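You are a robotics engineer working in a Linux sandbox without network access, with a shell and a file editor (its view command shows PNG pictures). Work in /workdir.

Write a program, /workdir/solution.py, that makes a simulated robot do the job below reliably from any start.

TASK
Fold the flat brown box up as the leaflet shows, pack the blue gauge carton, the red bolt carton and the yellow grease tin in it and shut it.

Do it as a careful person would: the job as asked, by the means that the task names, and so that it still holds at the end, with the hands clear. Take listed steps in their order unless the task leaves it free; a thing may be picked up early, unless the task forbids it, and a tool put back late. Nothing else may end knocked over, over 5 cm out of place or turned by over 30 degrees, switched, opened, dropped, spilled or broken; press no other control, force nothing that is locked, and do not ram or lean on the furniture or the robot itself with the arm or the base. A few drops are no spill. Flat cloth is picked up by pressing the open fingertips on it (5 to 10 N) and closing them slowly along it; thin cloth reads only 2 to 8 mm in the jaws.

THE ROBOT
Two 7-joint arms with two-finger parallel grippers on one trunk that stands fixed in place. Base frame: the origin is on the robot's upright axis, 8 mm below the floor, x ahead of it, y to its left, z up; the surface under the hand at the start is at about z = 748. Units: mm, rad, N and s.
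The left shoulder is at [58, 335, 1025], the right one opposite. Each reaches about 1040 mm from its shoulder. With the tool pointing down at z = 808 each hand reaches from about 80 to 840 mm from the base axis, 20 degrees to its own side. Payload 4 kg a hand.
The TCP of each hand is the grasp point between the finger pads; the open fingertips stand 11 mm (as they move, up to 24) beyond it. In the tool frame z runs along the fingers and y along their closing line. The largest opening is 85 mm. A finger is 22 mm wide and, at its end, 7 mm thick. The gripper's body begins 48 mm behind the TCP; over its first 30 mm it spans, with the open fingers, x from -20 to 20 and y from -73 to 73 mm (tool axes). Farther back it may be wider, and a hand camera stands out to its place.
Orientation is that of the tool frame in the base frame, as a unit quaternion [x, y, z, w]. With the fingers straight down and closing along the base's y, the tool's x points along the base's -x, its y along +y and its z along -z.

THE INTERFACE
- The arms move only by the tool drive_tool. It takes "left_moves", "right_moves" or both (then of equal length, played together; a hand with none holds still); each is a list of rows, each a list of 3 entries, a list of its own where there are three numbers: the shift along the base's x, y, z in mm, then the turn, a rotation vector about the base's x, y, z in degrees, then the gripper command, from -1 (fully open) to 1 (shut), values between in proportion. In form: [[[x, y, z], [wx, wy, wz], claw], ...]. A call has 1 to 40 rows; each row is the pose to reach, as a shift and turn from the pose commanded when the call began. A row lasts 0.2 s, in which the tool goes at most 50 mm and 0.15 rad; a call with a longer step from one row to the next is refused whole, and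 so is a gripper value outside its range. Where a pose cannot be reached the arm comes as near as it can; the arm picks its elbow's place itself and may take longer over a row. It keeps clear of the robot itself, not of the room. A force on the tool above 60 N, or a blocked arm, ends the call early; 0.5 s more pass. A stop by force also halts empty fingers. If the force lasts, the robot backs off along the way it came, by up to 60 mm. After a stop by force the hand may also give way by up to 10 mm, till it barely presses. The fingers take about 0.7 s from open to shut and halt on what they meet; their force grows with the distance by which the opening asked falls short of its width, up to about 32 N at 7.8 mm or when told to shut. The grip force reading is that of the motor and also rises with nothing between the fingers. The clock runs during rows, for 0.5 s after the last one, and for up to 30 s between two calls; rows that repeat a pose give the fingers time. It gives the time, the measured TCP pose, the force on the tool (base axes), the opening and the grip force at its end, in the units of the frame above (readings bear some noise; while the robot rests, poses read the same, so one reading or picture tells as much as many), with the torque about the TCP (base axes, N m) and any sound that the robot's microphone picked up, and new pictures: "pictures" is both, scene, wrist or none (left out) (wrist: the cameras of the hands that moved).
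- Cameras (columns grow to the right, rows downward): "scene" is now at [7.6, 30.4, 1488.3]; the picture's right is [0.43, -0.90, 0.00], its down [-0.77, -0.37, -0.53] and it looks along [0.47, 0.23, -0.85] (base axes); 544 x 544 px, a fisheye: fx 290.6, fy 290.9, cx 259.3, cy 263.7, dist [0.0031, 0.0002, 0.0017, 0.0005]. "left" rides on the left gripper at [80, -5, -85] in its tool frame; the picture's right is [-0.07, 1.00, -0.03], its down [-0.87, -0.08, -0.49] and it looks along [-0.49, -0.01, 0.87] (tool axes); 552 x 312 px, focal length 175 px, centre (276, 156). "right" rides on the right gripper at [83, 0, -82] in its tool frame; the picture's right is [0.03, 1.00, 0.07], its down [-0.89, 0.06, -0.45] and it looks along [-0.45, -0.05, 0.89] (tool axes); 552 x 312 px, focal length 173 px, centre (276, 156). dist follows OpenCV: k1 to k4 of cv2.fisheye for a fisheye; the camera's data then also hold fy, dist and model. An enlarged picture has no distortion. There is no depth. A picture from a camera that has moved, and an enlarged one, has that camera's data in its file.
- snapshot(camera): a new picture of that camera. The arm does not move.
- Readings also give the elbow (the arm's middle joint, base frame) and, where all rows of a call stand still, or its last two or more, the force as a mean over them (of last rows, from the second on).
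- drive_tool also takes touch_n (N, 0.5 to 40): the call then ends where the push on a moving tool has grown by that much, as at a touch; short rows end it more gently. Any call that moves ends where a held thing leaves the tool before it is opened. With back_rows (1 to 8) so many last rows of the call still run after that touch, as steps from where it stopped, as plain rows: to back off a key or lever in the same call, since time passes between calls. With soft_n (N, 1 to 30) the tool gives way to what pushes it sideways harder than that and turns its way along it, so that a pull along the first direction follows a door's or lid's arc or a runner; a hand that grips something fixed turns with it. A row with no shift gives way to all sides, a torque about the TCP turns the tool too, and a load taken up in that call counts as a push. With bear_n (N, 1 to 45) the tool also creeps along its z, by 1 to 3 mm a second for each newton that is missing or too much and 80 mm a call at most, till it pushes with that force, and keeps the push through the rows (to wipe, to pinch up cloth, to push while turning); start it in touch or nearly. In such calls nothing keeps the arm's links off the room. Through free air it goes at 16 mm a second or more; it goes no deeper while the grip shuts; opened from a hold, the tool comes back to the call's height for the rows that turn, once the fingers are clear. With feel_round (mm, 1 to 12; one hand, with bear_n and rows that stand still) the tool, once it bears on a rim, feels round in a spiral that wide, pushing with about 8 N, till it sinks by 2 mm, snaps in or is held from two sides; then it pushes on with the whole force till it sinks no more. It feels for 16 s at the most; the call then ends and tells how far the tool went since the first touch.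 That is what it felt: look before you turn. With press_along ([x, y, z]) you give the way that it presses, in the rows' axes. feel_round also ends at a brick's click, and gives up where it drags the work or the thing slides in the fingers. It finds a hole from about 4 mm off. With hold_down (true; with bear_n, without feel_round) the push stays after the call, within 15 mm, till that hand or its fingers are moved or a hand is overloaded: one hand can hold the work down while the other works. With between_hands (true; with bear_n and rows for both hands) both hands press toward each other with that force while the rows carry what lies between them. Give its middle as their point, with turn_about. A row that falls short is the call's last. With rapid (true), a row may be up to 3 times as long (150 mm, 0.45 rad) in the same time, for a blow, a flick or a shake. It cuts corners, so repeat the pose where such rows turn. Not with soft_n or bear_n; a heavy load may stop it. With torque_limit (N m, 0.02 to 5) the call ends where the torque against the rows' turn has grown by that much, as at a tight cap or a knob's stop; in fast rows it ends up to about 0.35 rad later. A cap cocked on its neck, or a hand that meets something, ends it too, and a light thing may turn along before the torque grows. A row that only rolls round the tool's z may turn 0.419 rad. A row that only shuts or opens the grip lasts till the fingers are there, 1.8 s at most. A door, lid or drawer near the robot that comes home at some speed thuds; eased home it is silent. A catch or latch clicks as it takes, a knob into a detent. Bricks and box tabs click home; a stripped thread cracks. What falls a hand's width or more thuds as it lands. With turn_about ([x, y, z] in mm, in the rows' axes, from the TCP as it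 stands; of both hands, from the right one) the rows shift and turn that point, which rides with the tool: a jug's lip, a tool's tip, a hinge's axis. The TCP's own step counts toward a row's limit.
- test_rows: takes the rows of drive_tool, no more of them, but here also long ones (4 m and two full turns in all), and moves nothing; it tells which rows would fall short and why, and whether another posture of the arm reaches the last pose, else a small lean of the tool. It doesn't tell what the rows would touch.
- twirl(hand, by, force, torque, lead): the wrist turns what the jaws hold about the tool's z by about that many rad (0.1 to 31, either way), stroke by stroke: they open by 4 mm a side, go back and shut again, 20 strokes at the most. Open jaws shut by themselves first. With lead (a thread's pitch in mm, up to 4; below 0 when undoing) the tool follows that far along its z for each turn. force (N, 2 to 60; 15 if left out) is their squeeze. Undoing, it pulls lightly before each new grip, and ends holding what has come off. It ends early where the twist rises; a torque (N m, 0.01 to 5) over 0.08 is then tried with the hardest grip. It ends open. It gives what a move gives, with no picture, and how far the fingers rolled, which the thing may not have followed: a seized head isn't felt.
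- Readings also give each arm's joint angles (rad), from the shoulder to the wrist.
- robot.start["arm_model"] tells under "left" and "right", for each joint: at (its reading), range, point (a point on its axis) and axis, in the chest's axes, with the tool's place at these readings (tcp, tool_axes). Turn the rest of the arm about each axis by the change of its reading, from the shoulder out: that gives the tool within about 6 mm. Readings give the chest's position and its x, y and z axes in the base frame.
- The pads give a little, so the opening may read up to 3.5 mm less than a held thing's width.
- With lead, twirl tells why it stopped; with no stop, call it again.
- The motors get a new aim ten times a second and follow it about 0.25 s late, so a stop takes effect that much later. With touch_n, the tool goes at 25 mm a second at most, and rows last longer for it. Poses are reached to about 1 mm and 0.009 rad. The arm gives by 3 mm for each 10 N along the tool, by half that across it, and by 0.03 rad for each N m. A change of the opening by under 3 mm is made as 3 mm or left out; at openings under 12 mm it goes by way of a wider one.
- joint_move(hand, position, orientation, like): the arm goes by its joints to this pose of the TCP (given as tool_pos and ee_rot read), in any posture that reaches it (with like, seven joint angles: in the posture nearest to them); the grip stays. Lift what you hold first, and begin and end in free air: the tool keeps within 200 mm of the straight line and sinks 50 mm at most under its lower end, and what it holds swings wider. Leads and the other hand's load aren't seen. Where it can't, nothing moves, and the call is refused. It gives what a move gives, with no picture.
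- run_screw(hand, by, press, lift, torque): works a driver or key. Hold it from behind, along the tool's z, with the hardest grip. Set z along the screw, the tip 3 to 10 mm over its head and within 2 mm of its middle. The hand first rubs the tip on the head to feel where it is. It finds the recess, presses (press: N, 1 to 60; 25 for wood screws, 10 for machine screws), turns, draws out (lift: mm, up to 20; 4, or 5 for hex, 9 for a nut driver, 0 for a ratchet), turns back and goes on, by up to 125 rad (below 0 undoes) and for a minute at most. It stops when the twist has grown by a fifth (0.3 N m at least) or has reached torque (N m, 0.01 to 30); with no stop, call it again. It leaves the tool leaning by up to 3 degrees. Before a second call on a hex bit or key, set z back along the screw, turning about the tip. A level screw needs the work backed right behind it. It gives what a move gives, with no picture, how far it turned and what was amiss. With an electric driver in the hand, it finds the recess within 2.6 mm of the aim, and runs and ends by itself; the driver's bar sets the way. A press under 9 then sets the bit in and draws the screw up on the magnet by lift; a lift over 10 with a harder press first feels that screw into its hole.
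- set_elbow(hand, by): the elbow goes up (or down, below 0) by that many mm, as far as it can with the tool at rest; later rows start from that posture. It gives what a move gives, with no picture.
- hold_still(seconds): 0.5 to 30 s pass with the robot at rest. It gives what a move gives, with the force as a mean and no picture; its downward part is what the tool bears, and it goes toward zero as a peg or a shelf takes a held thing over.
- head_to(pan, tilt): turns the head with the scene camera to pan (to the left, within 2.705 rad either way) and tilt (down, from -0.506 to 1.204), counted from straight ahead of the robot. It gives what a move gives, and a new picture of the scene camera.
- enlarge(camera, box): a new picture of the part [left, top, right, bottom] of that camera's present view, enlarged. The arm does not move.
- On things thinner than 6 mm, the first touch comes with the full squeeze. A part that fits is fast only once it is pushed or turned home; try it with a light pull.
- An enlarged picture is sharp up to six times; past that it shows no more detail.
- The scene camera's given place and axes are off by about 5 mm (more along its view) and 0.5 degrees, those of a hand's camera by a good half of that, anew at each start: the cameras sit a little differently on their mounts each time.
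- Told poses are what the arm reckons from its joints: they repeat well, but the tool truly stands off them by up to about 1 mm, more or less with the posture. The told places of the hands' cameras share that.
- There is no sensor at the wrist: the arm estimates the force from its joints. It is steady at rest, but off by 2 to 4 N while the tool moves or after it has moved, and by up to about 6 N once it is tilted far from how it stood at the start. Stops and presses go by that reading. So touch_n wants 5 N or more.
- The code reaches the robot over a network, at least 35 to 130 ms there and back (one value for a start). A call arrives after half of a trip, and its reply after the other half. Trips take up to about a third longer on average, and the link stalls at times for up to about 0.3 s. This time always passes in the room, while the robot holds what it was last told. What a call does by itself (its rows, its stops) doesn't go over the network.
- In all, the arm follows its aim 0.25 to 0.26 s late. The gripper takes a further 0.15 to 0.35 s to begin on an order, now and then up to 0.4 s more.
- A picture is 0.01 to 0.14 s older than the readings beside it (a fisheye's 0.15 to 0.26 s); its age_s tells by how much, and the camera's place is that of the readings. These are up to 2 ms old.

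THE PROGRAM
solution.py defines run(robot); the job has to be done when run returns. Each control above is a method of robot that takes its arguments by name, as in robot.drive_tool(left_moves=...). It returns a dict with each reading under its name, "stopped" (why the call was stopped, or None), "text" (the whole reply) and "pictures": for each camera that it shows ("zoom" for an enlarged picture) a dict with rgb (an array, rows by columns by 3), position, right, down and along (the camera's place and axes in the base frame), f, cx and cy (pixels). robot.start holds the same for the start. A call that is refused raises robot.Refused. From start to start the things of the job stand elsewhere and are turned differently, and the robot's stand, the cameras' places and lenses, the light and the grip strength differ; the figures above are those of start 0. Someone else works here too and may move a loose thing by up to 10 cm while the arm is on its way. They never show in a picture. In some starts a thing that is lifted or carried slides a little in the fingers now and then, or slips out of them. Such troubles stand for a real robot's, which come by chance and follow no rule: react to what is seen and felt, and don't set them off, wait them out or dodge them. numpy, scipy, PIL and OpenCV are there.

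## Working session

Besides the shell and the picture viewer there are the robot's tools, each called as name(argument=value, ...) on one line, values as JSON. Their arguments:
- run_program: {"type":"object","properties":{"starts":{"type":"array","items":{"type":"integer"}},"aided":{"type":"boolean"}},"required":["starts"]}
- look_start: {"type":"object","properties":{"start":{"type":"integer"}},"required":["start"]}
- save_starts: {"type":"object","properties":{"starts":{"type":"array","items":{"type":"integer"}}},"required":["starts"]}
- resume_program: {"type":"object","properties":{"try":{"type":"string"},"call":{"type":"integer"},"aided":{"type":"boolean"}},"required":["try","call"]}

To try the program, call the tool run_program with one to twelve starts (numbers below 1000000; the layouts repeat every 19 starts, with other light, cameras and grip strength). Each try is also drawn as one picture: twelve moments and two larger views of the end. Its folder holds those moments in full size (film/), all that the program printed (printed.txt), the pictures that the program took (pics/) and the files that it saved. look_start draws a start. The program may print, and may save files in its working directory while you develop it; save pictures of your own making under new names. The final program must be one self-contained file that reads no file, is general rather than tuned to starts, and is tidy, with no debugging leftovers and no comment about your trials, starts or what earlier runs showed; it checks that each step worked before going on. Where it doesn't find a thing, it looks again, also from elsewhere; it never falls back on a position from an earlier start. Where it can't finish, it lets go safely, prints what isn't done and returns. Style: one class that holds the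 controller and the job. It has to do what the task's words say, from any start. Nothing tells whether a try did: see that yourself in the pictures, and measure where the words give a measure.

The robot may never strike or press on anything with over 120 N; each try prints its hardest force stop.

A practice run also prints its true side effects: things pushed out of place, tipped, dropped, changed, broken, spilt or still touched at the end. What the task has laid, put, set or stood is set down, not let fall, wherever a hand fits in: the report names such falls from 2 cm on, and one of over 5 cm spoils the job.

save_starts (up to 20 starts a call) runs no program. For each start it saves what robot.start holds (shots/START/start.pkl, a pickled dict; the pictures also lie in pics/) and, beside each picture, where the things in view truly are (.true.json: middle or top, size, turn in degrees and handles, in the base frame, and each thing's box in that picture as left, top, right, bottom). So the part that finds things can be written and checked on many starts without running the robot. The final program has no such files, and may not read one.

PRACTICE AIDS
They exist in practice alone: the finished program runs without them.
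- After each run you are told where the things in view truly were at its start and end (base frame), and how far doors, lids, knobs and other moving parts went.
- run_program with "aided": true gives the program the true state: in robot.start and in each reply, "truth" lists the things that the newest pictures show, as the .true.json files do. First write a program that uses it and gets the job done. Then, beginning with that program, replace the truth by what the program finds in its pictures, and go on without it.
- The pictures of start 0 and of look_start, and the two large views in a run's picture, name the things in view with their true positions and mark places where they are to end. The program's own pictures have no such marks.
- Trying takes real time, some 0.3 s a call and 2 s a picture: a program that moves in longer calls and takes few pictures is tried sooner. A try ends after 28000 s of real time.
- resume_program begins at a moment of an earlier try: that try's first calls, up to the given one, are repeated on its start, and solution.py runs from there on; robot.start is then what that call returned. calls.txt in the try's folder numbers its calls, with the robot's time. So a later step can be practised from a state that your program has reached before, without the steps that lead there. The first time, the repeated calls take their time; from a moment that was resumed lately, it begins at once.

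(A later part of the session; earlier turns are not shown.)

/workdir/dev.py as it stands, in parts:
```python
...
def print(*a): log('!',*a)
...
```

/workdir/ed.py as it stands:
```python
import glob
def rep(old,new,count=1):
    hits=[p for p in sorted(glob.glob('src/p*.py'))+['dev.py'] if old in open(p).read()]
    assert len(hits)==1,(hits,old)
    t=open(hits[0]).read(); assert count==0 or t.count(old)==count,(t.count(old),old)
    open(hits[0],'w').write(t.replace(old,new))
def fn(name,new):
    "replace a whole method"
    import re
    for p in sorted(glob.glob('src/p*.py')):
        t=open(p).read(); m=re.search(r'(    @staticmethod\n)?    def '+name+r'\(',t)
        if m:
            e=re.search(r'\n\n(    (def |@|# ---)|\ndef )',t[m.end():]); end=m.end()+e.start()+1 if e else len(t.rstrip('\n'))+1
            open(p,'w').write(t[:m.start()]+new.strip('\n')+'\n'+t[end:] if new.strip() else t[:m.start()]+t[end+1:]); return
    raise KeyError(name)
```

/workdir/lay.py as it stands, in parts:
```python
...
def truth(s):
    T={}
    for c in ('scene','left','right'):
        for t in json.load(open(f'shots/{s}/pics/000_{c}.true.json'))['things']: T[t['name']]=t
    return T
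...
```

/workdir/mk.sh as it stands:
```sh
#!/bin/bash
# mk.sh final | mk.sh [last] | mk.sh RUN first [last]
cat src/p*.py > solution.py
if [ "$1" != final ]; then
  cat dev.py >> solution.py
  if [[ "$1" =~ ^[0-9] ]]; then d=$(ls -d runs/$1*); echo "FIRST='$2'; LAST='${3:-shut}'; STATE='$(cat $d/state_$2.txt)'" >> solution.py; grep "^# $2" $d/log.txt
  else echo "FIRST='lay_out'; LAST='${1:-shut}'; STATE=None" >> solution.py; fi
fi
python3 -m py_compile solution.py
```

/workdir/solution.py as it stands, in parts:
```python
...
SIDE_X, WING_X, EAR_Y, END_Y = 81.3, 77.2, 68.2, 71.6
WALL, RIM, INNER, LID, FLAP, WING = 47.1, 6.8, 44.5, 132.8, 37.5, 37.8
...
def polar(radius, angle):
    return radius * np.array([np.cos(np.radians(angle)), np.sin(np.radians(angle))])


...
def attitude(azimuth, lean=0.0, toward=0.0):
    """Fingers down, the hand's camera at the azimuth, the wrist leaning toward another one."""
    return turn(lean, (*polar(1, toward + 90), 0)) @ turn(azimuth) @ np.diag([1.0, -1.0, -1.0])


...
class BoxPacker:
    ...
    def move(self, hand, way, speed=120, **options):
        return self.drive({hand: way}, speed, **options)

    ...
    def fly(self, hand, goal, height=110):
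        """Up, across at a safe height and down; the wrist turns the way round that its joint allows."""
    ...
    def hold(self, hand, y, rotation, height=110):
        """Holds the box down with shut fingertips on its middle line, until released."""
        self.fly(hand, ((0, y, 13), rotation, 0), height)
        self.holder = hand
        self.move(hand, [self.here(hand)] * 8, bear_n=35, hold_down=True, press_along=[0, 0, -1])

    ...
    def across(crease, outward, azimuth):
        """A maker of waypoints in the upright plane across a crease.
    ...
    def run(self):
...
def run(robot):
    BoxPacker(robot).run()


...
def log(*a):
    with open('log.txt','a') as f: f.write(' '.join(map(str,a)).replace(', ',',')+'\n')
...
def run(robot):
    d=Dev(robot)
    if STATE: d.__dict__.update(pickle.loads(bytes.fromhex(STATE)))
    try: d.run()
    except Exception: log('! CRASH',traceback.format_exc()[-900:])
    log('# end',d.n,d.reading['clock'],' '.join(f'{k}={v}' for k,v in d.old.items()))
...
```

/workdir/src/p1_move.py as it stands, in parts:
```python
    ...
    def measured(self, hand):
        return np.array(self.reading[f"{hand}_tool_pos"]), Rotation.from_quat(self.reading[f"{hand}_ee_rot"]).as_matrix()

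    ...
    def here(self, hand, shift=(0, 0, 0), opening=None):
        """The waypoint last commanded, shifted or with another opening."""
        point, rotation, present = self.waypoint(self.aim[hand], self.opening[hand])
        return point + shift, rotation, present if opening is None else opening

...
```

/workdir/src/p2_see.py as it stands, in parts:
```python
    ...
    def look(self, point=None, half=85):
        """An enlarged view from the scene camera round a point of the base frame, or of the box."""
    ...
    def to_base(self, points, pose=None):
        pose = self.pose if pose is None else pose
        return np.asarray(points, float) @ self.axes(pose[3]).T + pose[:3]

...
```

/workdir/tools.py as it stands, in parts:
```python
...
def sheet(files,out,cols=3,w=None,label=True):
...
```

```bash
cd /workdir && grep -v ' fit\| fly' runs/039_start1/log.txt | cut -c1-150 | head -9; grep -v ' fit\| fly' runs/039_start18/log.txt | cut -c1-150 | head -32; echo;  grep -v ' fit\| fly\|slide\|ear [lr]' runs/039_start0/log.txt | cut -c1-150
```

```text
# lay_out call 0 t 0.0
* goal [404.0,56.0,748.7,364.0] from [436.1,186.8,748.7,341.4]
  7 slide_blank l [-30.4,90.1,0.8] F [2,0,2] [-1,1,1] w 0.0  STOP
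  9 slide_blank r [29.7,-90.3,2.2] F [0,0,2] [2,0,1] w 0.0  STOP
  10 slide_blank l [-30.2,90.1,2.7] F [0,-1,13] [-1,-3,9] w 0.0  
  11 slide_blank l [-49.6,-58.5,2.9] F [1,7,12] [-1,2,4] w 0.0 box=[441,188,748],-19,0 
  12 slide_blank l [-51.1,-62.4,27.9] F [1,2,0] [-1,0,0] w 0.0  
* 15 track [-4.0,-1.5,0.0] 0.6
! slide the blank into place: not yet done
# lay_out call 0 t 0.0
* goal [468.0,8.0,755.4,180.0] from [445.4,58.2,755.4,168.2]
  7 slide_blank l [-19.1,-92.9,-4.7] F [2,-2,2] [2,-1,1] w 0.0  STOP
  9 slide_blank r [19.3,92.6,2.7] F [1,0,2] [2,-2,0] w 0.0  STOP
  10 slide_blank l [-18.8,-92.8,2.3] F [0,-3,10] [-1,2,11] w 0.0  
  11 slide_blank l [-3.8,-43.4,2.5] F [-1,-3,9] [-2,-2,10] w 0.0 box=[469,11,750],177,0 
  12 slide_blank l [-5.3,-42.6,27.9] F [0,-1,0] [1,-1,0] w 0.0  
* 15 track [0.2,4.8,-0.3] 0.4
* 26 calib [0.1,-0.0,-0.3] 0.4
  hand {'left': [-0.6,1.3,3.1],'right': [0.0,4.4,7.2]}
# raise_sides call 26 t 74.8
  28 hold l [0.6,-24.6,5.1] F [0,-4,34] [1,-1,0] w 0.0 box=[469,10,750],177,0 
* 29 track [0.1,-0.0,-0.3] 0.3
  31 pry r [93.4,30.3,6.8] F [2,0,2] [0,-4,34] w 85.1  
  32 pry r [95.0,30.2,2.2] F [0,0,5] [1,-3,34] w 85.7  
  33 pry r [85.9,30.3,2.7] F [4,0,3] [0,-4,34] w 85.1  STOP
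  34 pry r [85.5,30.3,3.1] F [8,-1,3] [0,-3,34] w 85.1  
  35 pry r [60.1,30.0,38.3] F [1,0,1] [-1,-4,34] w 85.1 box=[468,10,750],177,0 
  36 pry r [91.6,30.0,22.6] F [0,-1,0] [-1,-4,34] w 85.1  
  37 crease r [107.1,30.0,8.3] F [1,0,1] [-1,-3,34] w 39.5  
  38 crease r [31.3,30.1,28.3] F [0,0,2] [-1,-4,34] w 39.5  
  40 crease r [87.8,30.0,80.9] F [0,-1,2] [0,-3,34] w 39.5 box=[469,10,750],177,0 
* 43 fold far side 0 0.0
! fold the far side: not yet done
  45 pry r [93.4,29.8,7.8] F [1,-1,1] [0,-2,34] w 85.1  
  46 pry r [94.3,29.5,2.5] F [1,1,6] [0,-3,34] w 85.1  
  47 pry r [85.3,29.5,3.3] F [4,0,1] [0,-3,34] w 85.1  STOP
  48 pry r [84.4,30.0,3.0] F [9,-1,2] [0,-2,34] w 85.1 box=[468,9,750],177,0 
  49 pry r [58.8,29.6,37.4] F [1,0,0] [-1,-1,34] w 85.1 box=[468,9,750],176,0 
  50 pry r [90.6,29.3,23.3] F [0,0,1] [-1,-1,34] w 85.1  
  51 crease r [107.1,30.2,8.8] F [1,1,1] [-1,-1,34] w 40.3  
  52 crease r [31.4,30.1,28.3] F [1,-1,2] [-1,-1,34] w 40.3  

# lay_out call 0 t 0.0
* goal [492.0,-48.0,762.9,-0.0] from [502.2,-79.1,762.9,53.5]
* 15 track [7.8,-2.8,-0.6] 0.1
* 25 track [9.5,-9.2,-1.0] -0.3
* 35 track [9.0,-8.8,-0.9] -0.2
* 46 calib [0.7,0.0,-0.9] 0.2
  hand {'left': [-1.5,1.7,0.1],'right': [-2.7,1.3,8.5]}
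# raise_sides call 46 t 138.3
  48 hold r [-0.6,-25.0,4.5] F [-5,-4,34] [0,0,1] w 0.0  
* 49 track [0.7,0.0,-0.9] 0.2
  51 pry l [93.8,30.3,6.8] F [-1,0,0] [-5,-4,34] w 85.2  
  52 pry l [94.6,29.9,3.0] F [0,1,4] [-4,-4,34] w 85.2  STOP
  53 pry l [85.4,30.5,3.5] F [1,0,2] [-5,-4,34] w 85.2  STOP
  54 pry l [85.3,30.6,3.4] F [6,0,3] [-4,-4,34] w 85.2  
  55 pry l [65.2,31.6,41.1] F [7,0,5] [-4,-4,34] w 85.6 Rs=54 box=[489,-40,750],4,0 
  56 pry l [91.0,29.7,21.7] F [-1,0,1] [-4,-4,34] w 85.2 Rs=26 
  57 crease l [107.0,30.1,7.0] F [-1,1,2] [-4,-4,33] w 40.0  
  58 crease l [35.5,29.6,32.1] F [2,1,10] [-4,-3,33] w 40.8 Rs=136 RFe=-3 RBe=-3 
  60 crease l [87.6,30.2,79.2] F [0,1,1] [-5,-3,35] w 40.0 Rs=82 RFe=-1 RBe=-1 
* 63 fold far side 83 82.3
* 64 track [0.7,-0.2,-0.9] 0.4
  66 pry l [-93.5,30.2,7.1] F [-1,0,1] [-4,-3,35] w 85.2  
  67 pry l [-93.2,29.6,0.4] F [1,0,4] [-4,-3,35] w 85.2  
  68 pry l [-87.5,29.7,1.0] F [-2,-1,1] [-4,-3,35] w 85.2  STOP
  69 pry l [-87.4,30.1,1.0] F [-8,-1,4] [-4,-3,35] w 85.6  
  70 pry l [-67.3,29.8,39.0] F [-8,2,6] [-3,-2,34] w 85.6 Ls=50 box=[490,-40,750],4,0 
  71 pry l [-93.4,30.7,22.3] F [0,-1,0] [-4,-3,35] w 85.2 Ls=23 
  72 crease l [-108.5,29.9,8.7] F [-1,0,1] [-3,-2,35] w 40.8  
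  73 crease l [-34.2,29.5,33.5] F [-3,0,7] [-3,-2,34] w 41.2 Ls=136 LFe=-3 LBe=-3 
  75 crease l [-89.2,29.9,82.8] F [-1,-2,0] [-3,-2,34] w 40.8 Ls=82 LFe=-1 LBe=-1 box=[490,-39,750],4,0 
* 77 fold near side 83 81.9
# fold_ears call 77 t 238.5
* 78 track [-0.1,-0.7,-0.9] 0.1
  80 sweep l [47.4,44.6,23.7] F [-1,1,1] [-3,-2,35] w 0.0 Rs=81 RBe=140 
  82 sweep l [57.1,100.2,24.1] F [0,-1,1] [-1,-1,34] w 0.0 Rs=78 RBe=81 box=[491,-39,750],4,0 
* 84 fold far back ear 79 80.8
  86 sweep l [-47.4,44.6,24.3] F [1,1,1] [-1,-1,34] w 0.0 Ls=80 LBe=142 
  88 sweep l [-56.5,100.3,24.4] F [0,0,0] [-1,-1,34] w 0.0 Ls=78 LBe=82 
* 90 fold near back ear 80 82.1
  91 release_hold r [-1.0,-26.9,18.6] F [0,1,0] [0,0,1] w 0.0 box=[490,-40,750],4,0 
* 93 track [-0.3,-0.7,-0.9] 0.0
  95 hold l [0.7,49.5,3.7] F [-7,6,36] [1,2,0] w 0.0  
* 96 track [-0.3,-1.0,-0.9] 0.0
  98 sweep r [46.7,-43.5,24.2] F [-1,0,0] [-5,4,35] w 0.0 Rs=82 RFe=140 box=[491,-41,750],4,0 
  100 sweep r [56.8,-99.8,24.3] F [-1,-1,-1] [-4,4,34] w 0.0 Rs=79 RFe=81 box=[491,-42,750],3,0 
* 102 fold far front ear 80 81.3
  104 sweep r [-47.3,-44.5,23.7] F [1,-2,1] [-3,2,33] w 0.0 Ls=80 LFe=143 
  106 sweep r [-56.7,-100.2,23.9] F [1,1,0] [-3,2,33] w 0.0 Ls=78 LFe=83 
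* 108 fold near front ear 84 82.7
# fold_front call 108 t 327.2
* 109 track [0.2,0.3,-0.9] 0.7
  111 pry r [0.5,-135.2,7.0] F [1,0,2] [-3,0,34] w 85.2  
  112 pry r [0.3,-135.4,2.9] F [1,0,2] [-3,0,35] w 85.2  STOP
  113 pry r [0.6,-127.5,2.8] F [-1,-1,0] [-3,0,35] w 85.2  STOP
  114 pry r [0.7,-127.3,2.7] F [0,-7,1] [-3,0,35] w 85.2  
  115 pry r [0.6,-110.1,39.0] F [0,-11,6] [-3,1,35] w 85.6 T=19 I=31 box=[492,-42,750],3,0 
  116 pry r [-0.7,-133.0,22.2] F [0,2,1] [-3,1,35] w 85.2 F=1 T=6 I=13 
  117 curl_front r [-0.6,-152.4,9.5] F [1,-1,0] [-3,1,35] w 40.4 box=[493,-42,750],3,0 
  118 curl_front r [0.6,-55.8,71.9] F [4,-2,2] [-2,1,35] w 40.8 F=42 T=59 I=36 
  119 curl_front r [-0.8,-141.9,114.6] F [0,0,0] [-2,0,34] w 40.4 F=17 T=28 I=17 
  122 roll_front r [0.8,-78.5,47.1] F [1,-2,1] [-2,0,35] w 50.0 Rs=78 LFe=86 RFe=86 F=78 T=48 I=26 
  123 roll_front r [-0.1,-65.4,52.5] F [2,-2,0] [-2,0,35] w 50.0 LFe=94 RFe=93 F=87 T=39 I=22 
  124 roll_front r [0.2,-56.4,54.9] F [1,-2,0] [-2,0,34] w 50.0 Ls=79 Rs=79 LFe=97 RFe=97 F=90 T=38 
  125 roll_front r [0.2,-55.1,50.2] F [1,0,3] [-2,0,34] w 45.6 Ls=80 Rs=80 LFe=99 RFe=99 T=46 I=29 
  126 roll_front r [0.6,-54.6,44.7] F [0,2,6] [-2,0,34] w 42.8 Ls=83 Rs=83 RFe=98 F=89 T=55 I=37 
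  127 roll_front r [0.6,-55.3,38.4] F [0,2,5] [-2,0,34] w 39.2 Ls=86 Rs=86 LFe=92 RFe=92 F=88 T=66 I=43 
! TXT 128 roll_front stopped in row 3 (right hand): the held thing left the tool; the commanded pose is now the measured one
  128 roll_front r [0.6,-57.2,30.1] F [1,2,1] [-2,0,34] w 33.5 Ls=89 Rs=89 LFe=90 RFe=90 T=88 I=41 STOP
! TXT 129 roll_front stopped in row 4 (right hand): the held thing left the tool; the commanded pose is now the measured one
  129 roll_front r [0.5,-61.6,19.3] F [-1,2,2] [-2,0,34] w 23.6 Ls=90 Rs=90 F=89 T=97 I=57 STOP
  130 roll_front r [0.7,-63.3,19.1] F [-2,5,12] [-2,0,34] w 19.6 T=93 I=67 
  131 roll_front r [0.9,-64.1,19.3] F [-3,7,10] [-2,0,34] w 18.8 T=88 I=74 
  132 roll_front r [0.9,-64.1,19.3] F [-2,7,10] [-2,0,34] w 18.4  
  133 lock_front r [1.0,-66.3,17.2] F [1,3,0] [-2,-1,34] w 14.0 Ls=88 Rs=88 T=73 I=99 box=[493,-43,750],3,0 
  134 lock_front r [-0.0,-69.1,69.6] F [2,0,0] [-2,0,34] w 0.0 Ls=82 Rs=83 LFe=83 RFe=81 F=50 T=52 I=51 
! lock the front wall: the inner wall does not lie against the front wall
! lock the front wall: not yet done
! Gave up: could not lock the front wall. Not done: roll and lock the front wall,raise the back wall,fold the lid's flap and wings,pack the articles,s
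# end 135 385.6 Ls=82 LFe=83 LBe=82 RBe=81 F=50 T=52 B=0 Lw=0 Rw=0 Fl=0 box=[493,-43,750],3,0 Rs=83 RFe=81 I=51 Lid=0
```

```bash
cd /workdir && python3 - <<'E'
from ed import *
rep("    try: d.run()\n","    try: exp(d) if 'exp' in globals() else d.run()\n")
t=open('mk.sh').read().replace("fi\npython3","  [ -n \"$EXP\" ] && cat $EXP >> solution.py\nfi\npython3"); open('mk.sh','w').write(t)
E
cat > lg.sh <<'E'
#!/bin/bash
# lg.sh [run-glob] [exclude regex]
d=$(ls -d runs/${1:-*} | tail -1); grep -v " fit \| fly ${2:+\\|$2}" $d/log.txt | cut -c1-${W:-170}
E
chmod +x lg.sh
cat > x.py <<'E'
def exp(s):
    s.hold(s.front_hand, -25, attitude(0, 40, -90)); h=s.lid_hand; L=WALL
    at=s.across(np.array([SIDE_X,30.]),0,90)
    s.fly(h,at((L+10,9),3.5,85))
    for lean,sq,z0 in ((3.5,5,-1),(0,5,-1),(8,5,-1)):
        log('! lean',lean,sq,z0)
        s.move(h,[at((L+10,9),lean,85),at((L+6,z0),lean,85),at((L-sq,z0),lean,85)],20)
        for a in (3,6,10,15,20):
            s.move(h,[at(polar(L-sq,a)+(0,z0),lean,85)],20)
        s.move(h,[at((L+10,9),lean,85)])
E
EXP=x.py ./mk.sh 039_start18 raise_sides
```

```text
# raise_sides call 26 t 74.8
```

resume_program(try="039_start18", call=26, aided=true)

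```text
start 18: the program ran to its end; ended at 106 s after 24 calls; force stops 0; side effects: kit box is still touched; picture: runs/040_start18/film.png
truly, at the start (base frame, mm): flat brown box middle [449.0, 53.0, 750.0], turned 168.0 degrees; blue gauge carton middle [708.0, -129.0, 758.0], turned -98.0 degrees; flat brown box inside top [448.0, 52.0, 752.0], turned 168.0 degrees; red bolt carton middle [651.0, 134.0, 758.0], turned 115.0 degrees; yellow grease tin middle [701.0, 9.0, 759.0], turned 143.0 degrees; flat brown box left lid wing middle [503.0, -150.0, 750.0], turned to 0.0 degrees (shut 90.0, open 0.0); flat brown box left back ear middle [532.0, -61.0, 750.0], turned to 0.0 degrees (shut 90.0, open 0.0); flat brown box lid middle [411.0, -128.0, 750.0], turned to 0.0 degrees (shut 90.0, open 0.0); flat brown box back wall middle [429.0, -40.0, 750.0], turned to -0.0 degrees (shut 90.0, open 0.0); flat brown box lid flap middle [393.0, -212.0, 750.0], turned to 0.0 degrees (shut 90.0, open 0.0); flat brown box wall top middle [473.0, 173.0, 750.0], turned to -0.0 degrees (shut 90.0, open 0.0); flat brown box right front ear middle [366.0, 170.0, 750.0], turned to -0.0 degrees (shut 90.0, open 0.0); flat brown box inner wall middle [479.0, 199.0, 750.0], turned to 0.0 degrees (shut 90.0, open 0.0); flat brown box front wall middle [468.0, 147.0, 750.0], turned to -0.0 degrees (shut 90.0, open 0.0); flat brown box left side middle [551.0, 32.0, 750.0], turned to -0.0 degrees (shut 90.0, open 0.0); flat brown box right side middle [346.0, 75.0, 750.0], turned to -0.0 degrees (shut 90.0, open 0.0)
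truly, at the end (base frame, mm): flat brown box middle [468.0, 10.0, 750.0], turned 176.0 degrees; blue gauge carton middle [708.0, -129.0, 758.0], turned -98.0 degrees; flat brown box inside top [468.0, 8.0, 752.0], turned 176.0 degrees; red bolt carton middle [651.0, 134.0, 758.0], turned 115.0 degrees; yellow grease tin middle [701.0, 9.0, 759.0], turned 143.0 degrees; flat brown box left side middle [573.0, 3.0, 750.0], turned to 0.0 degrees (shut 90.0, open 0.0); flat brown box front wall middle [474.0, 105.0, 750.0], turned to 0.0 degrees (shut 90.0, open 0.0); flat brown box left back ear middle [567.0, -91.0, 750.0], turned to 0.0 degrees (shut 90.0, open 0.0); flat brown box wall top middle [475.0, 132.0, 750.0], turned to 0.1 degrees (shut 90.0, open 0.0); flat brown box inner wall middle [477.0, 158.0, 750.0], turned to -0.0 degrees (shut 90.0, open 0.0); flat brown box right side middle [363.0, 16.0, 750.0], turned to 0.0 degrees (shut 90.0, open 0.0); flat brown box right front ear middle [369.0, 113.0, 750.0], turned to 0.0 degrees (shut 90.0, open 0.0); flat brown box left front ear middle [579.0, 100.0, 750.0], turned to 0.0 degrees (shut 90.0, open 0.0); flat brown box back wall middle [462.0, -86.0, 750.0], turned to 0.0 degrees (shut 90.0, open 0.0); flat brown box left lid wing middle [551.0, -184.0, 750.0], turned to 0.0 degrees (shut 90.0, open 0.0); flat brown box right back ear middle [357.0, -78.0, 750.0], turned to 0.0 degrees (shut 90.0, open 0.0)
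truly, parts that move: flat brown box left lid wing turns from 90 (shut) to 0 (open) degrees: 0 at the start, 0 to 0 on the way, 0 at the end; flat brown box left back ear turns from 90 (shut) to 0 (open) degrees: 0 at the start, 0 to 0 on the way, 0 at the end; flat brown box lid turns from 90 (shut) to 0 (open) degrees: 0 at the start, 0 to 0 on the way, -0 at the end; flat brown box back wall turns from 90 (shut) to 0 (open) degrees: -0 at the start, -0 to -0 on the way, 0 at the end; flat brown box lid flap turns from 90 (shut) to 0 (open) degrees: 0 at the start, 0 to 0 on the way, -0 at the end; flat brown box wall top turns from 90 (shut) to 0 (open) degrees: -0 at the start, -0 to 0.1 on the way, 0.1 at the end; flat brown box right front ear turns from 90 (shut) to 0 (open) degrees: -0 at the start, -0 to -0 on the way, 0 at the end; flat brown box inner wall turns from 90 (shut) to 0 (open) degrees: 0 at the start, 0 to 0 on the way, -0 at the end
```

```bash
cd /workdir && ./lg.sh
```

```text
  28 hold l [0.1,-25.0,5.3] F [-2,-6,36] [1,-1,0] w 0.0  
! lean 3.5 5 -1
  30 exp r [85.4,31.2,3.4] F [10,0,1] [-2,-5,36] w 85.1 Ls=1 
  31 exp r [85.1,31.5,4.5] F [10,-1,0] [-2,-5,35] w 85.1 Ls=2 box=[469,10,750],177,0 
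  32 exp r [84.9,31.6,6.6] F [8,0,0] [-2,-5,36] w 85.1 Ls=4 
  33 exp r [84.4,31.5,9.5] F [9,0,-1] [-2,-5,36] w 85.7 Ls=8 
  34 exp r [83.8,31.6,12.9] F [10,0,-1] [-2,-5,35] w 85.7 Ls=12 
  35 exp r [78.0,30.3,16.0] F [0,-1,1] [-2,-4,35] w 85.1 Ls=0 
  36 exp r [95.1,30.7,11.9] F [0,0,1] [-2,-4,36] w 85.1  
! lean 0 5 -1
  37 exp r [85.1,30.7,1.7] F [9,-1,2] [-2,-4,35] w 86.0 Ls=1 
  38 exp r [84.4,30.8,3.1] F [7,-1,1] [-2,-4,35] w 85.7 Ls=3 box=[468,10,750],177,0 
  39 exp r [84.4,30.8,4.0] F [8,-1,-1] [-2,-4,35] w 85.1 Ls=4 
  40 exp r [84.0,30.7,6.9] F [7,0,-2] [-2,-4,35] w 85.1 Ls=8 
  41 exp r [83.2,31.0,10.0] F [8,0,-1] [-2,-4,35] w 85.1 Ls=12 
  42 exp r [77.5,30.1,13.9] F [1,-1,0] [-2,-4,35] w 85.1 Ls=0 
  43 exp r [95.4,29.8,9.2] F [0,0,1] [-2,-4,35] w 85.1  
! lean 8 5 -1
  44 exp r [84.6,30.6,6.1] F [9,-1,1] [-2,-4,35] w 85.7  
  45 exp r [84.3,31.0,7.7] F [7,-1,1] [-2,-3,35] w 85.7 Ls=2 
  46 exp r [84.1,30.6,9.2] F [8,0,0] [-2,-3,35] w 85.7 Ls=4 
  47 exp r [83.7,30.8,11.8] F [9,1,0] [-2,-3,35] w 85.7 Ls=7 
  48 exp r [83.2,30.7,15.2] F [8,-1,-1] [-2,-3,35] w 85.7 Ls=11 
  49 exp r [78.2,30.2,19.1] F [1,0,2] [-2,-3,35] w 85.1 Ls=0 box=[468,10,750],176,0 
  50 exp r [96.2,30.9,15.0] F [1,-1,1] [-2,-3,35] w 85.1  
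# end 50 105.8 Ls=0 Rs=0 LFe=0 RFe=0 LBe=0 RBe=0 F=0 T=0 I=0 B=0 Lid=0 box=[468,10,750],176,0 Lw=0
```

```bash
cd /workdir && cat > x.py <<'E'
def exp(s):
    s.hold(s.front_hand, -25, attitude(0, 40, -90)); h=s.lid_hand; L=WALL
    at=s.across(np.array([SIDE_X,30.]),0,90)
    s.fly(h,at((L+10,9),3.5,85))
    for lean,sq,z0,v,angs in ((3.5,11,-1,20,(10,15,15,15,18,21,24)),(3.5,6,-6,20,(10,15,20,24,28)),(3.5,6,-1,100,(24,)),(25,6,-1,20,(10,15,20,24))):
        log('! lean',lean,sq,z0)
        s.move(h,[at((L+12,9),lean,85),at((L+10,z0),lean,85),at((L-sq,z0),lean,85)],20)
        for a in angs:
            s.move(h,[at(polar(L-sq,a)+(0,z0),lean,85)],v)
        s.move(h,[at((L+10,9),lean,85)])
E
EXP=x.py ./mk.sh 039_start18 raise_sides
```

```text
# raise_sides call 26 t 74.8
```

resume_program(try="039_start18", call=26, aided=true)

```text
start 18: the program ran to its end; ended at 113 s after 28 calls; force stops 0; side effects: kit box is still touched; picture: runs/041_start18/film.png
truly, at the start (base frame, mm): flat brown box middle [449.0, 53.0, 750.0], turned 168.0 degrees; blue gauge carton middle [708.0, -129.0, 758.0], turned -98.0 degrees; flat brown box inside top [448.0, 52.0, 752.0], turned 168.0 degrees; red bolt carton middle [651.0, 134.0, 758.0], turned 115.0 degrees; yellow grease tin middle [701.0, 9.0, 759.0], turned 143.0 degrees; flat brown box left lid wing middle [503.0, -150.0, 750.0], turned to 0.0 degrees (shut 90.0, open 0.0); flat brown box left back ear middle [532.0, -61.0, 750.0], turned to 0.0 degrees (shut 90.0, open 0.0); flat brown box lid middle [411.0, -128.0, 750.0], turned to 0.0 degrees (shut 90.0, open 0.0); flat brown box back wall middle [429.0, -40.0, 750.0], turned to -0.0 degrees (shut 90.0, open 0.0); flat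 brown box lid flap middle [393.0, -212.0, 750.0], turned to 0.0 degrees (shut 90.0, open 0.0); flat brown box wall top middle [473.0, 173.0, 750.0], turned to -0.0 degrees (shut 90.0, open 0.0); flat brown box right front ear middle [366.0, 170.0, 750.0], turned to -0.0 degrees (shut 90.0, open 0.0); flat brown box inner wall middle [479.0, 199.0, 750.0], turned to 0.0 degrees (shut 90.0, open 0.0); flat brown box front wall middle [468.0, 147.0, 750.0], turned to -0.0 degrees (shut 90.0, open 0.0); flat brown box left side middle [551.0, 32.0, 750.0], turned to -0.0 degrees (shut 90.0, open 0.0); flat brown box right side middle [346.0, 75.0, 750.0], turned to -0.0 degrees (shut 90.0, open 0.0)
truly, at the end (base frame, mm): flat brown box middle [466.0, 9.0, 750.0], turned 176.0 degrees; blue gauge carton middle [708.0, -129.0, 758.0], turned -98.0 degrees; flat brown box inside top [466.0, 7.0, 752.0], turned 176.0 degrees; red bolt carton middle [651.0, 134.0, 758.0], turned 115.0 degrees; yellow grease tin middle [701.0, 9.0, 759.0], turned 143.0 degrees; flat brown box left side middle [571.0, 1.0, 752.0], turned to 5.7 degrees (shut 90.0, open 0.0); flat brown box front wall middle [474.0, 104.0, 750.0], turned to 0.0 degrees (shut 90.0, open 0.0); flat brown box left back ear middle [563.0, -94.0, 752.0], turned to 0.0 degrees (shut 90.0, open 0.0); flat brown box wall top middle [476.0, 131.0, 750.0], turned to 0.1 degrees (shut 90.0, open 0.0); flat brown box inner wall middle [478.0, 157.0, 750.0], turned to -0.0 degrees (shut 90.0, open 0.0); flat brown box right side middle [361.0, 17.0, 750.0], turned to 0.0 degrees (shut 90.0, open 0.0); flat brown box left front ear middle [578.0, 98.0, 752.0], turned to 0.0 degrees (shut 90.0, open 0.0); flat brown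 box right front ear middle [369.0, 114.0, 750.0], turned to 0.0 degrees (shut 90.0, open 0.0); flat brown box back wall middle [459.0, -86.0, 750.0], turned to 0.0 degrees (shut 90.0, open 0.0); flat brown box left lid wing middle [546.0, -186.0, 750.0], turned to 0.0 degrees (shut 90.0, open 0.0); flat brown box right back ear middle [354.0, -77.0, 750.0], turned to 0.0 degrees (shut 90.0, open 0.0)
truly, parts that move: flat brown box left lid wing turns from 90 (shut) to 0 (open) degrees: 0 at the start, 0 to 0 on the way, 0 at the end; flat brown box left back ear turns from 90 (shut) to 0 (open) degrees: 0 at the start, 0 to 0 on the way, 0 at the end; flat brown box lid turns from 90 (shut) to 0 (open) degrees: 0 at the start, 0 to 0 on the way, -0 at the end; flat brown box back wall turns from 90 (shut) to 0 (open) degrees: -0 at the start, -0 to -0 on the way, 0 at the end; flat brown box lid flap turns from 90 (shut) to 0 (open) degrees: 0 at the start, 0 to 0 on the way, -0 at the end; flat brown box wall top turns from 90 (shut) to 0 (open) degrees: -0 at the start, -0 to 0.1 on the way, 0.1 at the end; flat brown box right front ear turns from 90 (shut) to 0 (open) degrees: -0 at the start, -0 to -0 on the way, 0 at the end; flat brown box inner wall turns from 90 (shut) to 0 (open) degrees: 0 at the start, 0 to 0 on the way, -0 at the end
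```

```bash
cd /workdir && ./lg.sh
```

```text
  28 hold l [0.1,-25.0,5.3] F [-2,-6,36] [1,-1,0] w 0.0  
! lean 3.5 11 -1
  30 exp r [83.0,33.2,3.5] F [13,1,1] [-2,-4,35] w 85.7 Ls=1 box=[467,10,750],176,0 
  31 exp r [82.0,33.6,9.6] F [12,1,0] [-2,-4,36] w 85.7 Ls=9 
  32 exp r [81.5,33.8,12.2] F [13,1,-1] [-2,-4,35] w 85.7 Ls=12 
  33 exp r [81.5,33.8,12.2] F [12,1,-1] [-2,-4,35] w 85.7  
  34 exp r [81.4,33.8,12.2] F [13,1,-1] [-2,-4,36] w 85.7  
  35 exp r [80.7,34.0,13.6] F [13,2,-1] [-2,-4,36] w 85.7 Ls=14 
  36 exp r [79.9,34.1,16.3] F [12,2,0] [-2,-4,36] w 85.7 Ls=17 
  37 exp r [79.2,34.3,18.1] F [13,2,1] [-3,-4,35] w 85.7 Ls=20 
  38 exp r [95.2,30.5,11.8] F [0,0,1] [-2,-3,35] w 85.1 Ls=4 
! lean 3.5 6 -6
  39 exp r [83.7,30.2,2.2] F [4,0,6] [-2,-3,35] w 85.7  
  40 exp r [82.6,30.2,4.5] F [6,-1,0] [-2,-3,35] w 85.1 Ls=6 
  41 exp r [81.9,30.2,7.8] F [7,-2,0] [-2,-3,35] w 85.1 Ls=10 box=[467,9,750],176,0 
  42 exp r [81.3,30.5,11.0] F [8,-1,-1] [-2,-3,35] w 85.1 Ls=14 box=[466,9,750],176,0 
  43 exp r [80.5,31.1,13.2] F [8,-2,-1] [-2,-3,35] w 85.1 Ls=17 
  44 exp r [79.4,31.0,15.8] F [9,-2,-2] [-2,-3,35] w 85.1 Ls=20 
  45 exp r [96.5,30.8,11.8] F [1,0,1] [-2,-2,35] w 85.1 Ls=5 
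! lean 3.5 6 -1
  46 exp r [82.2,30.3,2.8] F [5,-1,2] [-2,-2,35] w 85.1  
  47 exp r [78.9,30.9,17.3] F [8,-3,-2] [-2,-2,35] w 85.1 Ls=23 
  48 exp r [95.9,30.7,11.0] F [1,-1,1] [-2,-2,35] w 85.1 Ls=5 
! lean 25 6 -1
  49 exp r [86.7,30.5,19.9] F [3,0,5] [-2,-2,34] w 85.1  
  50 exp r [84.4,31.0,23.7] F [2,0,0] [-2,-2,35] w 85.1 Ls=10 
  51 exp r [83.9,30.9,26.7] F [3,0,0] [-2,-2,35] w 85.1 Ls=14 
  52 exp r [83.1,30.8,29.4] F [3,0,-1] [-2,-2,35] w 85.1 Ls=17 
  53 exp r [82.2,30.7,31.9] F [5,-1,-1] [-2,-2,35] w 85.1 Ls=21 
  54 exp r [99.5,30.5,26.2] F [0,0,2] [-2,-2,35] w 85.1 Ls=6 
# end 54 113.4 Ls=6 Rs=0 LFe=0 RFe=0 LBe=0 RBe=0 F=0 T=0 I=0 B=0 Lid=0 box=[466,9,750],176,0 Lw=0
```

```bash
cd /workdir && cat > x.py <<'E'
def exp(s):
    h=s.front_hand; s.aim[h]=s.measured(h); s.opening[h]=18
    A=lambda z,w,y=-68.2:((0,y,z),attitude(0),w)
    for z,w in ((18,25),(18,20),(18,20),(10,20),(10,20),(30,20)):
        s.move(h,[s.here(h,opening=w)]*3+[A(z,w)],30)
        s.move(h,[A(z,0)]*4,30); log('  grip',s.reading[h+'_gripper_force'],s.sounds)
        if w==25:
            s.move(h,[A(z,0)]*10,30); s.look(s.to_base((0,-60,20)),35)
E
EXP=x.py ./mk.sh 039_start0 fold_front
```

```text
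# fold_front call 108 t 327.2
```

resume_program(try="039_start0", call=132, aided=true)

```text
start 0: the program ran to its end; ended at 403 s after 14 calls; force stops 0; side effects: kit box is still touched; kit box front is still touched; kit box inner is still touched; picture: runs/042_start0/film.png
truly, at the start (base frame, mm): flat brown box middle [502.0, -74.0, 750.0], turned 54.0 degrees; blue gauge carton middle [757.0, -11.0, 759.0], turned 79.0 degrees; flat brown box inside top [501.0, -73.0, 751.0], turned 54.0 degrees; red bolt carton middle [714.0, 164.0, 757.0], turned -166.0 degrees; yellow grease tin middle [756.0, -99.0, 759.0], turned -109.0 degrees; flat brown box right lid wing middle [407.0, 114.0, 750.0], turned to 0.0 degrees (shut 90.0, open 0.0); flat brown box right back ear middle [488.0, 67.0, 750.0], turned to 0.0 degrees (shut 90.0, open 0.0); flat brown box left side middle [439.0, -159.0, 750.0], turned to 0.0 degrees (shut 90.0, open 0.0); flat brown box right side middle [564.0, 10.0, 750.0], turned to -0.0 degrees (shut 90.0, open 0.0); flat brown box lid middle [353.0, 36.0, 750.0], turned to -0.0 degrees (shut 90.0, open 0.0); flat brown box left back ear middle [363.0, -102.0, 750.0], turned to 0.0 degrees (shut 90.0, open 0.0); flat brown box left front ear middle [518.0, -216.0, 750.0], turned to -0.0 degrees (shut 90.0, open 0.0); flat brown box back wall middle [425.0, -18.0, 750.0], turned to -0.0 degrees (shut 90.0, open 0.0); flat brown box lid flap middle [284.0, 87.0, 750.0], turned to -0.0 degrees (shut 90.0, open 0.0); yellow towel middle [435.0, 496.0, 773.0], its own corners [[457.0, 509.0, 751.0], [495.0, 569.0, 765.0], [479.0, 565.0, 807.0], [421.0, 341.0, 757.0]], 23% lying open; flat brown box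 front wall middle [579.0, -131.0, 750.0], turned to -0.0 degrees (shut 90.0, open 0.0)
truly, at the end (base frame, mm): flat brown box middle [493.0, -43.0, 750.0], turned 3.0 degrees; blue gauge carton middle [757.0, -11.0, 759.0], turned 79.0 degrees; flat brown box inside top [493.0, -41.0, 751.0], turned 3.0 degrees; red bolt carton middle [714.0, 164.0, 757.0], turned -166.0 degrees; yellow grease tin middle [756.0, -99.0, 759.0], turned -109.0 degrees; flat brown box wall top middle [497.0, -111.0, 798.0], turned to 75.8 degrees (shut 90.0, open 0.0); flat brown box inner wall middle [497.0, -108.0, 775.0], turned to 104.6 degrees (shut 90.0, open 0.0); flat brown box front wall middle [497.0, -115.0, 774.0], turned to 90.1 degrees (shut 90.0, open 0.0); flat brown box back wall middle [488.0, 52.0, 750.0], turned to 0.0 degrees (shut 90.0, open 0.0); flat brown box left front ear middle [444.0, -114.0, 774.0], turned to 89.7 degrees (shut 90.0, open 0.0); flat brown box left back ear middle [434.0, 26.0, 774.0], turned to 82.0 degrees (shut 90.0, open 0.0); flat brown box right back ear middle [545.0, 32.0, 774.0], turned to 80.7 degrees (shut 90.0, open 0.0); flat brown box right front ear middle [550.0, -109.0, 774.0], turned to 89.7 degrees (shut 90.0, open 0.0); flat brown box left side middle [411.0, -48.0, 774.0], turned to 88.6 degrees (shut 90.0, open 0.0); flat brown box right side middle [575.0, -39.0, 774.0], turned to 88.6 degrees (shut 90.0, open 0.0); flat brown box lid middle [483.0, 142.0, 750.0], turned to -0.0 degrees (shut 90.0, open 0.0)
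truly, parts that move: flat brown box right lid wing turns from 90 (shut) to 0 (open) degrees: 0 at the start, 0 to 0 on the way, 0 at the end; flat brown box right back ear turns from 90 (shut) to 0 (open) degrees: 0 at the start, -7.9 to 139.7 on the way, 80.7 at the end; flat brown box left side turns from 90 (shut) to 0 (open) degrees: 0 at the start, 0 to 137.7 on the way, 88.6 at the end; flat brown box right side turns from 90 (shut) to 0 (open) degrees: -0 at the start, -0 to 138.3 on the way, 88.6 at the end; flat brown box lid turns from 90 (shut) to 0 (open) degrees: -0 at the start, -0 to -0 on the way, -0 at the end; flat brown box left back ear turns from 90 (shut) to 0 (open) degrees: 0 at the start, -6.7 to 141.5 on the way, 82 at the end; flat brown box left front ear turns from 90 (shut) to 0 (open) degrees: -0 at the start, -6.7 to 143.1 on the way, 89.7 at the end; flat brown box back wall turns from 90 (shut) to 0 (open) degrees: -0 at the start, -0 to -0 on the way, 0 at the end
```

```bash
cd /workdir && ./lg.sh
```

```text
  109 exp r [3.2,-69.2,16.5] F [3,6,7] [-2,0,34] w 26.4 Ls=89 Rs=89 LFe=90 RFe=90 LBe=82 RBe=81 F=89 T=88 I=75 box=[493,-42,750],3,0 
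  110 exp r [3.0,-69.4,16.9] F [1,4,9] [-2,-1,34] w 11.6 Ls=88 Rs=88 F=90 T=70 I=107 box=[493,-43,750],3,0 
  grip 31.2 []
  111 exp r [2.8,-70.3,16.9] F [1,5,9] [-2,0,35] w 9.6 T=72 I=109 
  113 exp r [-0.3,-72.8,11.8] F [1,1,0] [-2,-1,34] w 20.4 T=73 I=105 
  114 exp r [-0.4,-70.4,12.2] F [1,4,0] [-2,-1,34] w 9.6 I=107 
  grip 31.8 []
  115 exp r [0.1,-72.6,12.2] F [0,2,1] [-2,-1,34] w 20.4 T=74 I=105 
  116 exp r [-0.3,-70.5,12.4] F [1,4,1] [-2,-1,34] w 9.6 Ls=89 Rs=89 I=107 
  grip 31.7 []
  117 exp r [-0.8,-73.1,4.0] F [1,1,1] [-2,-1,34] w 20.4 Ls=88 Rs=88 T=75 I=104 
  118 exp r [0.1,-70.7,4.3] F [1,3,0] [-2,-1,34] w 9.6 Ls=89 Rs=89 I=105 
  grip 31.1 []
  119 exp r [-0.4,-72.8,4.7] F [1,0,0] [-2,-1,34] w 20.4 T=76 I=103 
  120 exp r [-0.3,-70.8,3.7] F [1,3,-1] [-2,-1,34] w 9.6 T=75 I=105 
  grip 31.7 []
  121 exp r [-0.2,-73.3,23.8] F [1,1,-2] [-2,-2,34] w 20.0 T=76 I=103 
  122 exp r [-0.4,-70.9,24.1] F [0,3,0] [-2,-2,34] w 9.6 I=105 
  grip 31.6 []
# end 122 403.0 Ls=89 Rs=89 LFe=90 RFe=90 LBe=82 RBe=81 F=90 T=76 I=105 B=0 Lid=0 box=[493,-43,750],3,0
```

```bash
cd /workdir && python3 -c "
from tools import *
f=sorted(glob.glob('runs/039_start1/pics/*zoom*.png'))
sheet([f[0],f[-1]],'pics/s.png',2,w=560)
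"; python3 - <<'E'
import os; os.chdir('/workdir')
from lay import *
for s in (0,1,4,6,16,18):
    T=truth(s); print(s,T['flat brown box']['centre'],T.get('yellow towel',{}).get('centre'),T.get('flat brown box lid flap',{}).get('centre'))
E
```

```text
0 [502.0, -74.0, 750.0] [435.0, 496.0, 773.0] [284.0, 87.0, 750.0]
1 [441.0, 189.0, 748.0] None None
4 [583.0, -22.0, 732.0] None [624.0, 245.0, 732.0]
6 [506.0, 34.0, 749.0] None None
16 [551.0, 86.0, 751.0] None None
18 [449.0, 53.0, 750.0] None [393.0, -212.0, 750.0]
```

View /workdir/pics/s.png

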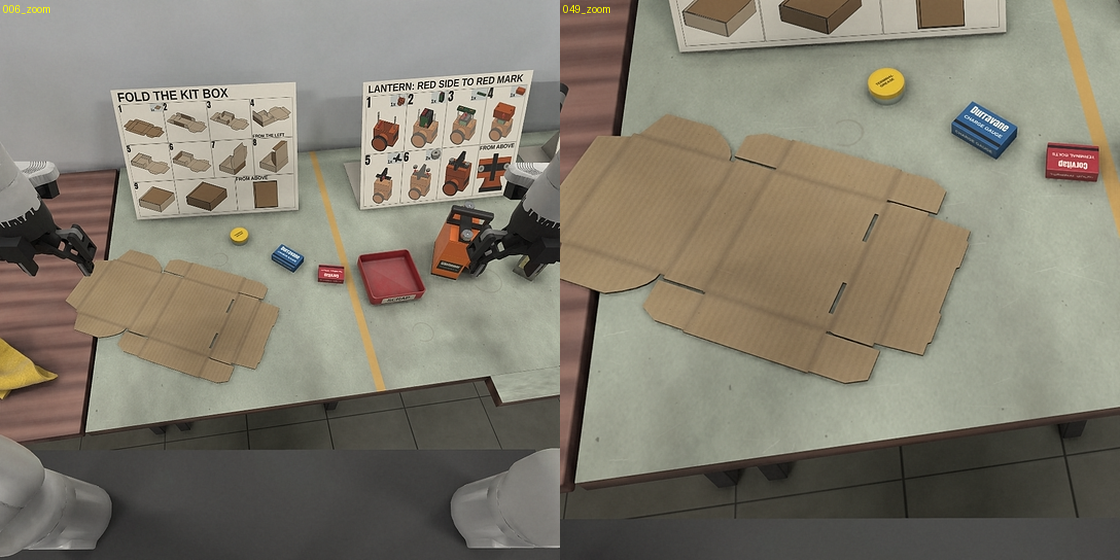

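```bash
cd /workdir; for r in 039_start0 039_start18 038_start5; do grep -B14 'calib' runs/$r/log.txt | grep 'fit\|calib' | tail -6; done
```

```text
  fit [490.8,-38.9,747.9,4.0] 0.32
  fit [488.1,-42.4,747.6,4.2] 0.32
  fit [492.4,-39.7,756.1,4.2] 0.37
  fit [487.3,-42.7,756.1,4.3] 0.37
  fit [489.5,-46.3,762.5,3.7] 0.38
* 46 calib [0.7,0.0,-0.9] 0.2
  fit [469.8,11.9,751.3,177.3] 0.34
  fit [468.5,9.4,751.3,177.2] 0.34
  fit [469.2,15.7,755.6,177.6] 0.29
  fit [468.9,6.9,755.3,177.4] 0.29
  fit [465.8,16.6,754.9,177.5] 0.39
* 26 calib [0.1,-0.0,-0.3] 0.4
  fit [462.0,-5.6,742.5,3.5] 0.34
  fit [452.9,-3.1,742.5,3.7] 0.33
  fit [458.1,-5.4,740.1,2.8] 0.3
  fit [455.6,-4.1,739.8,2.8] 0.3
  fit [453.4,-14.1,729.9,3.5] 0.41
* 38 calib [0.1,-0.5,-0.3] 0.2
```

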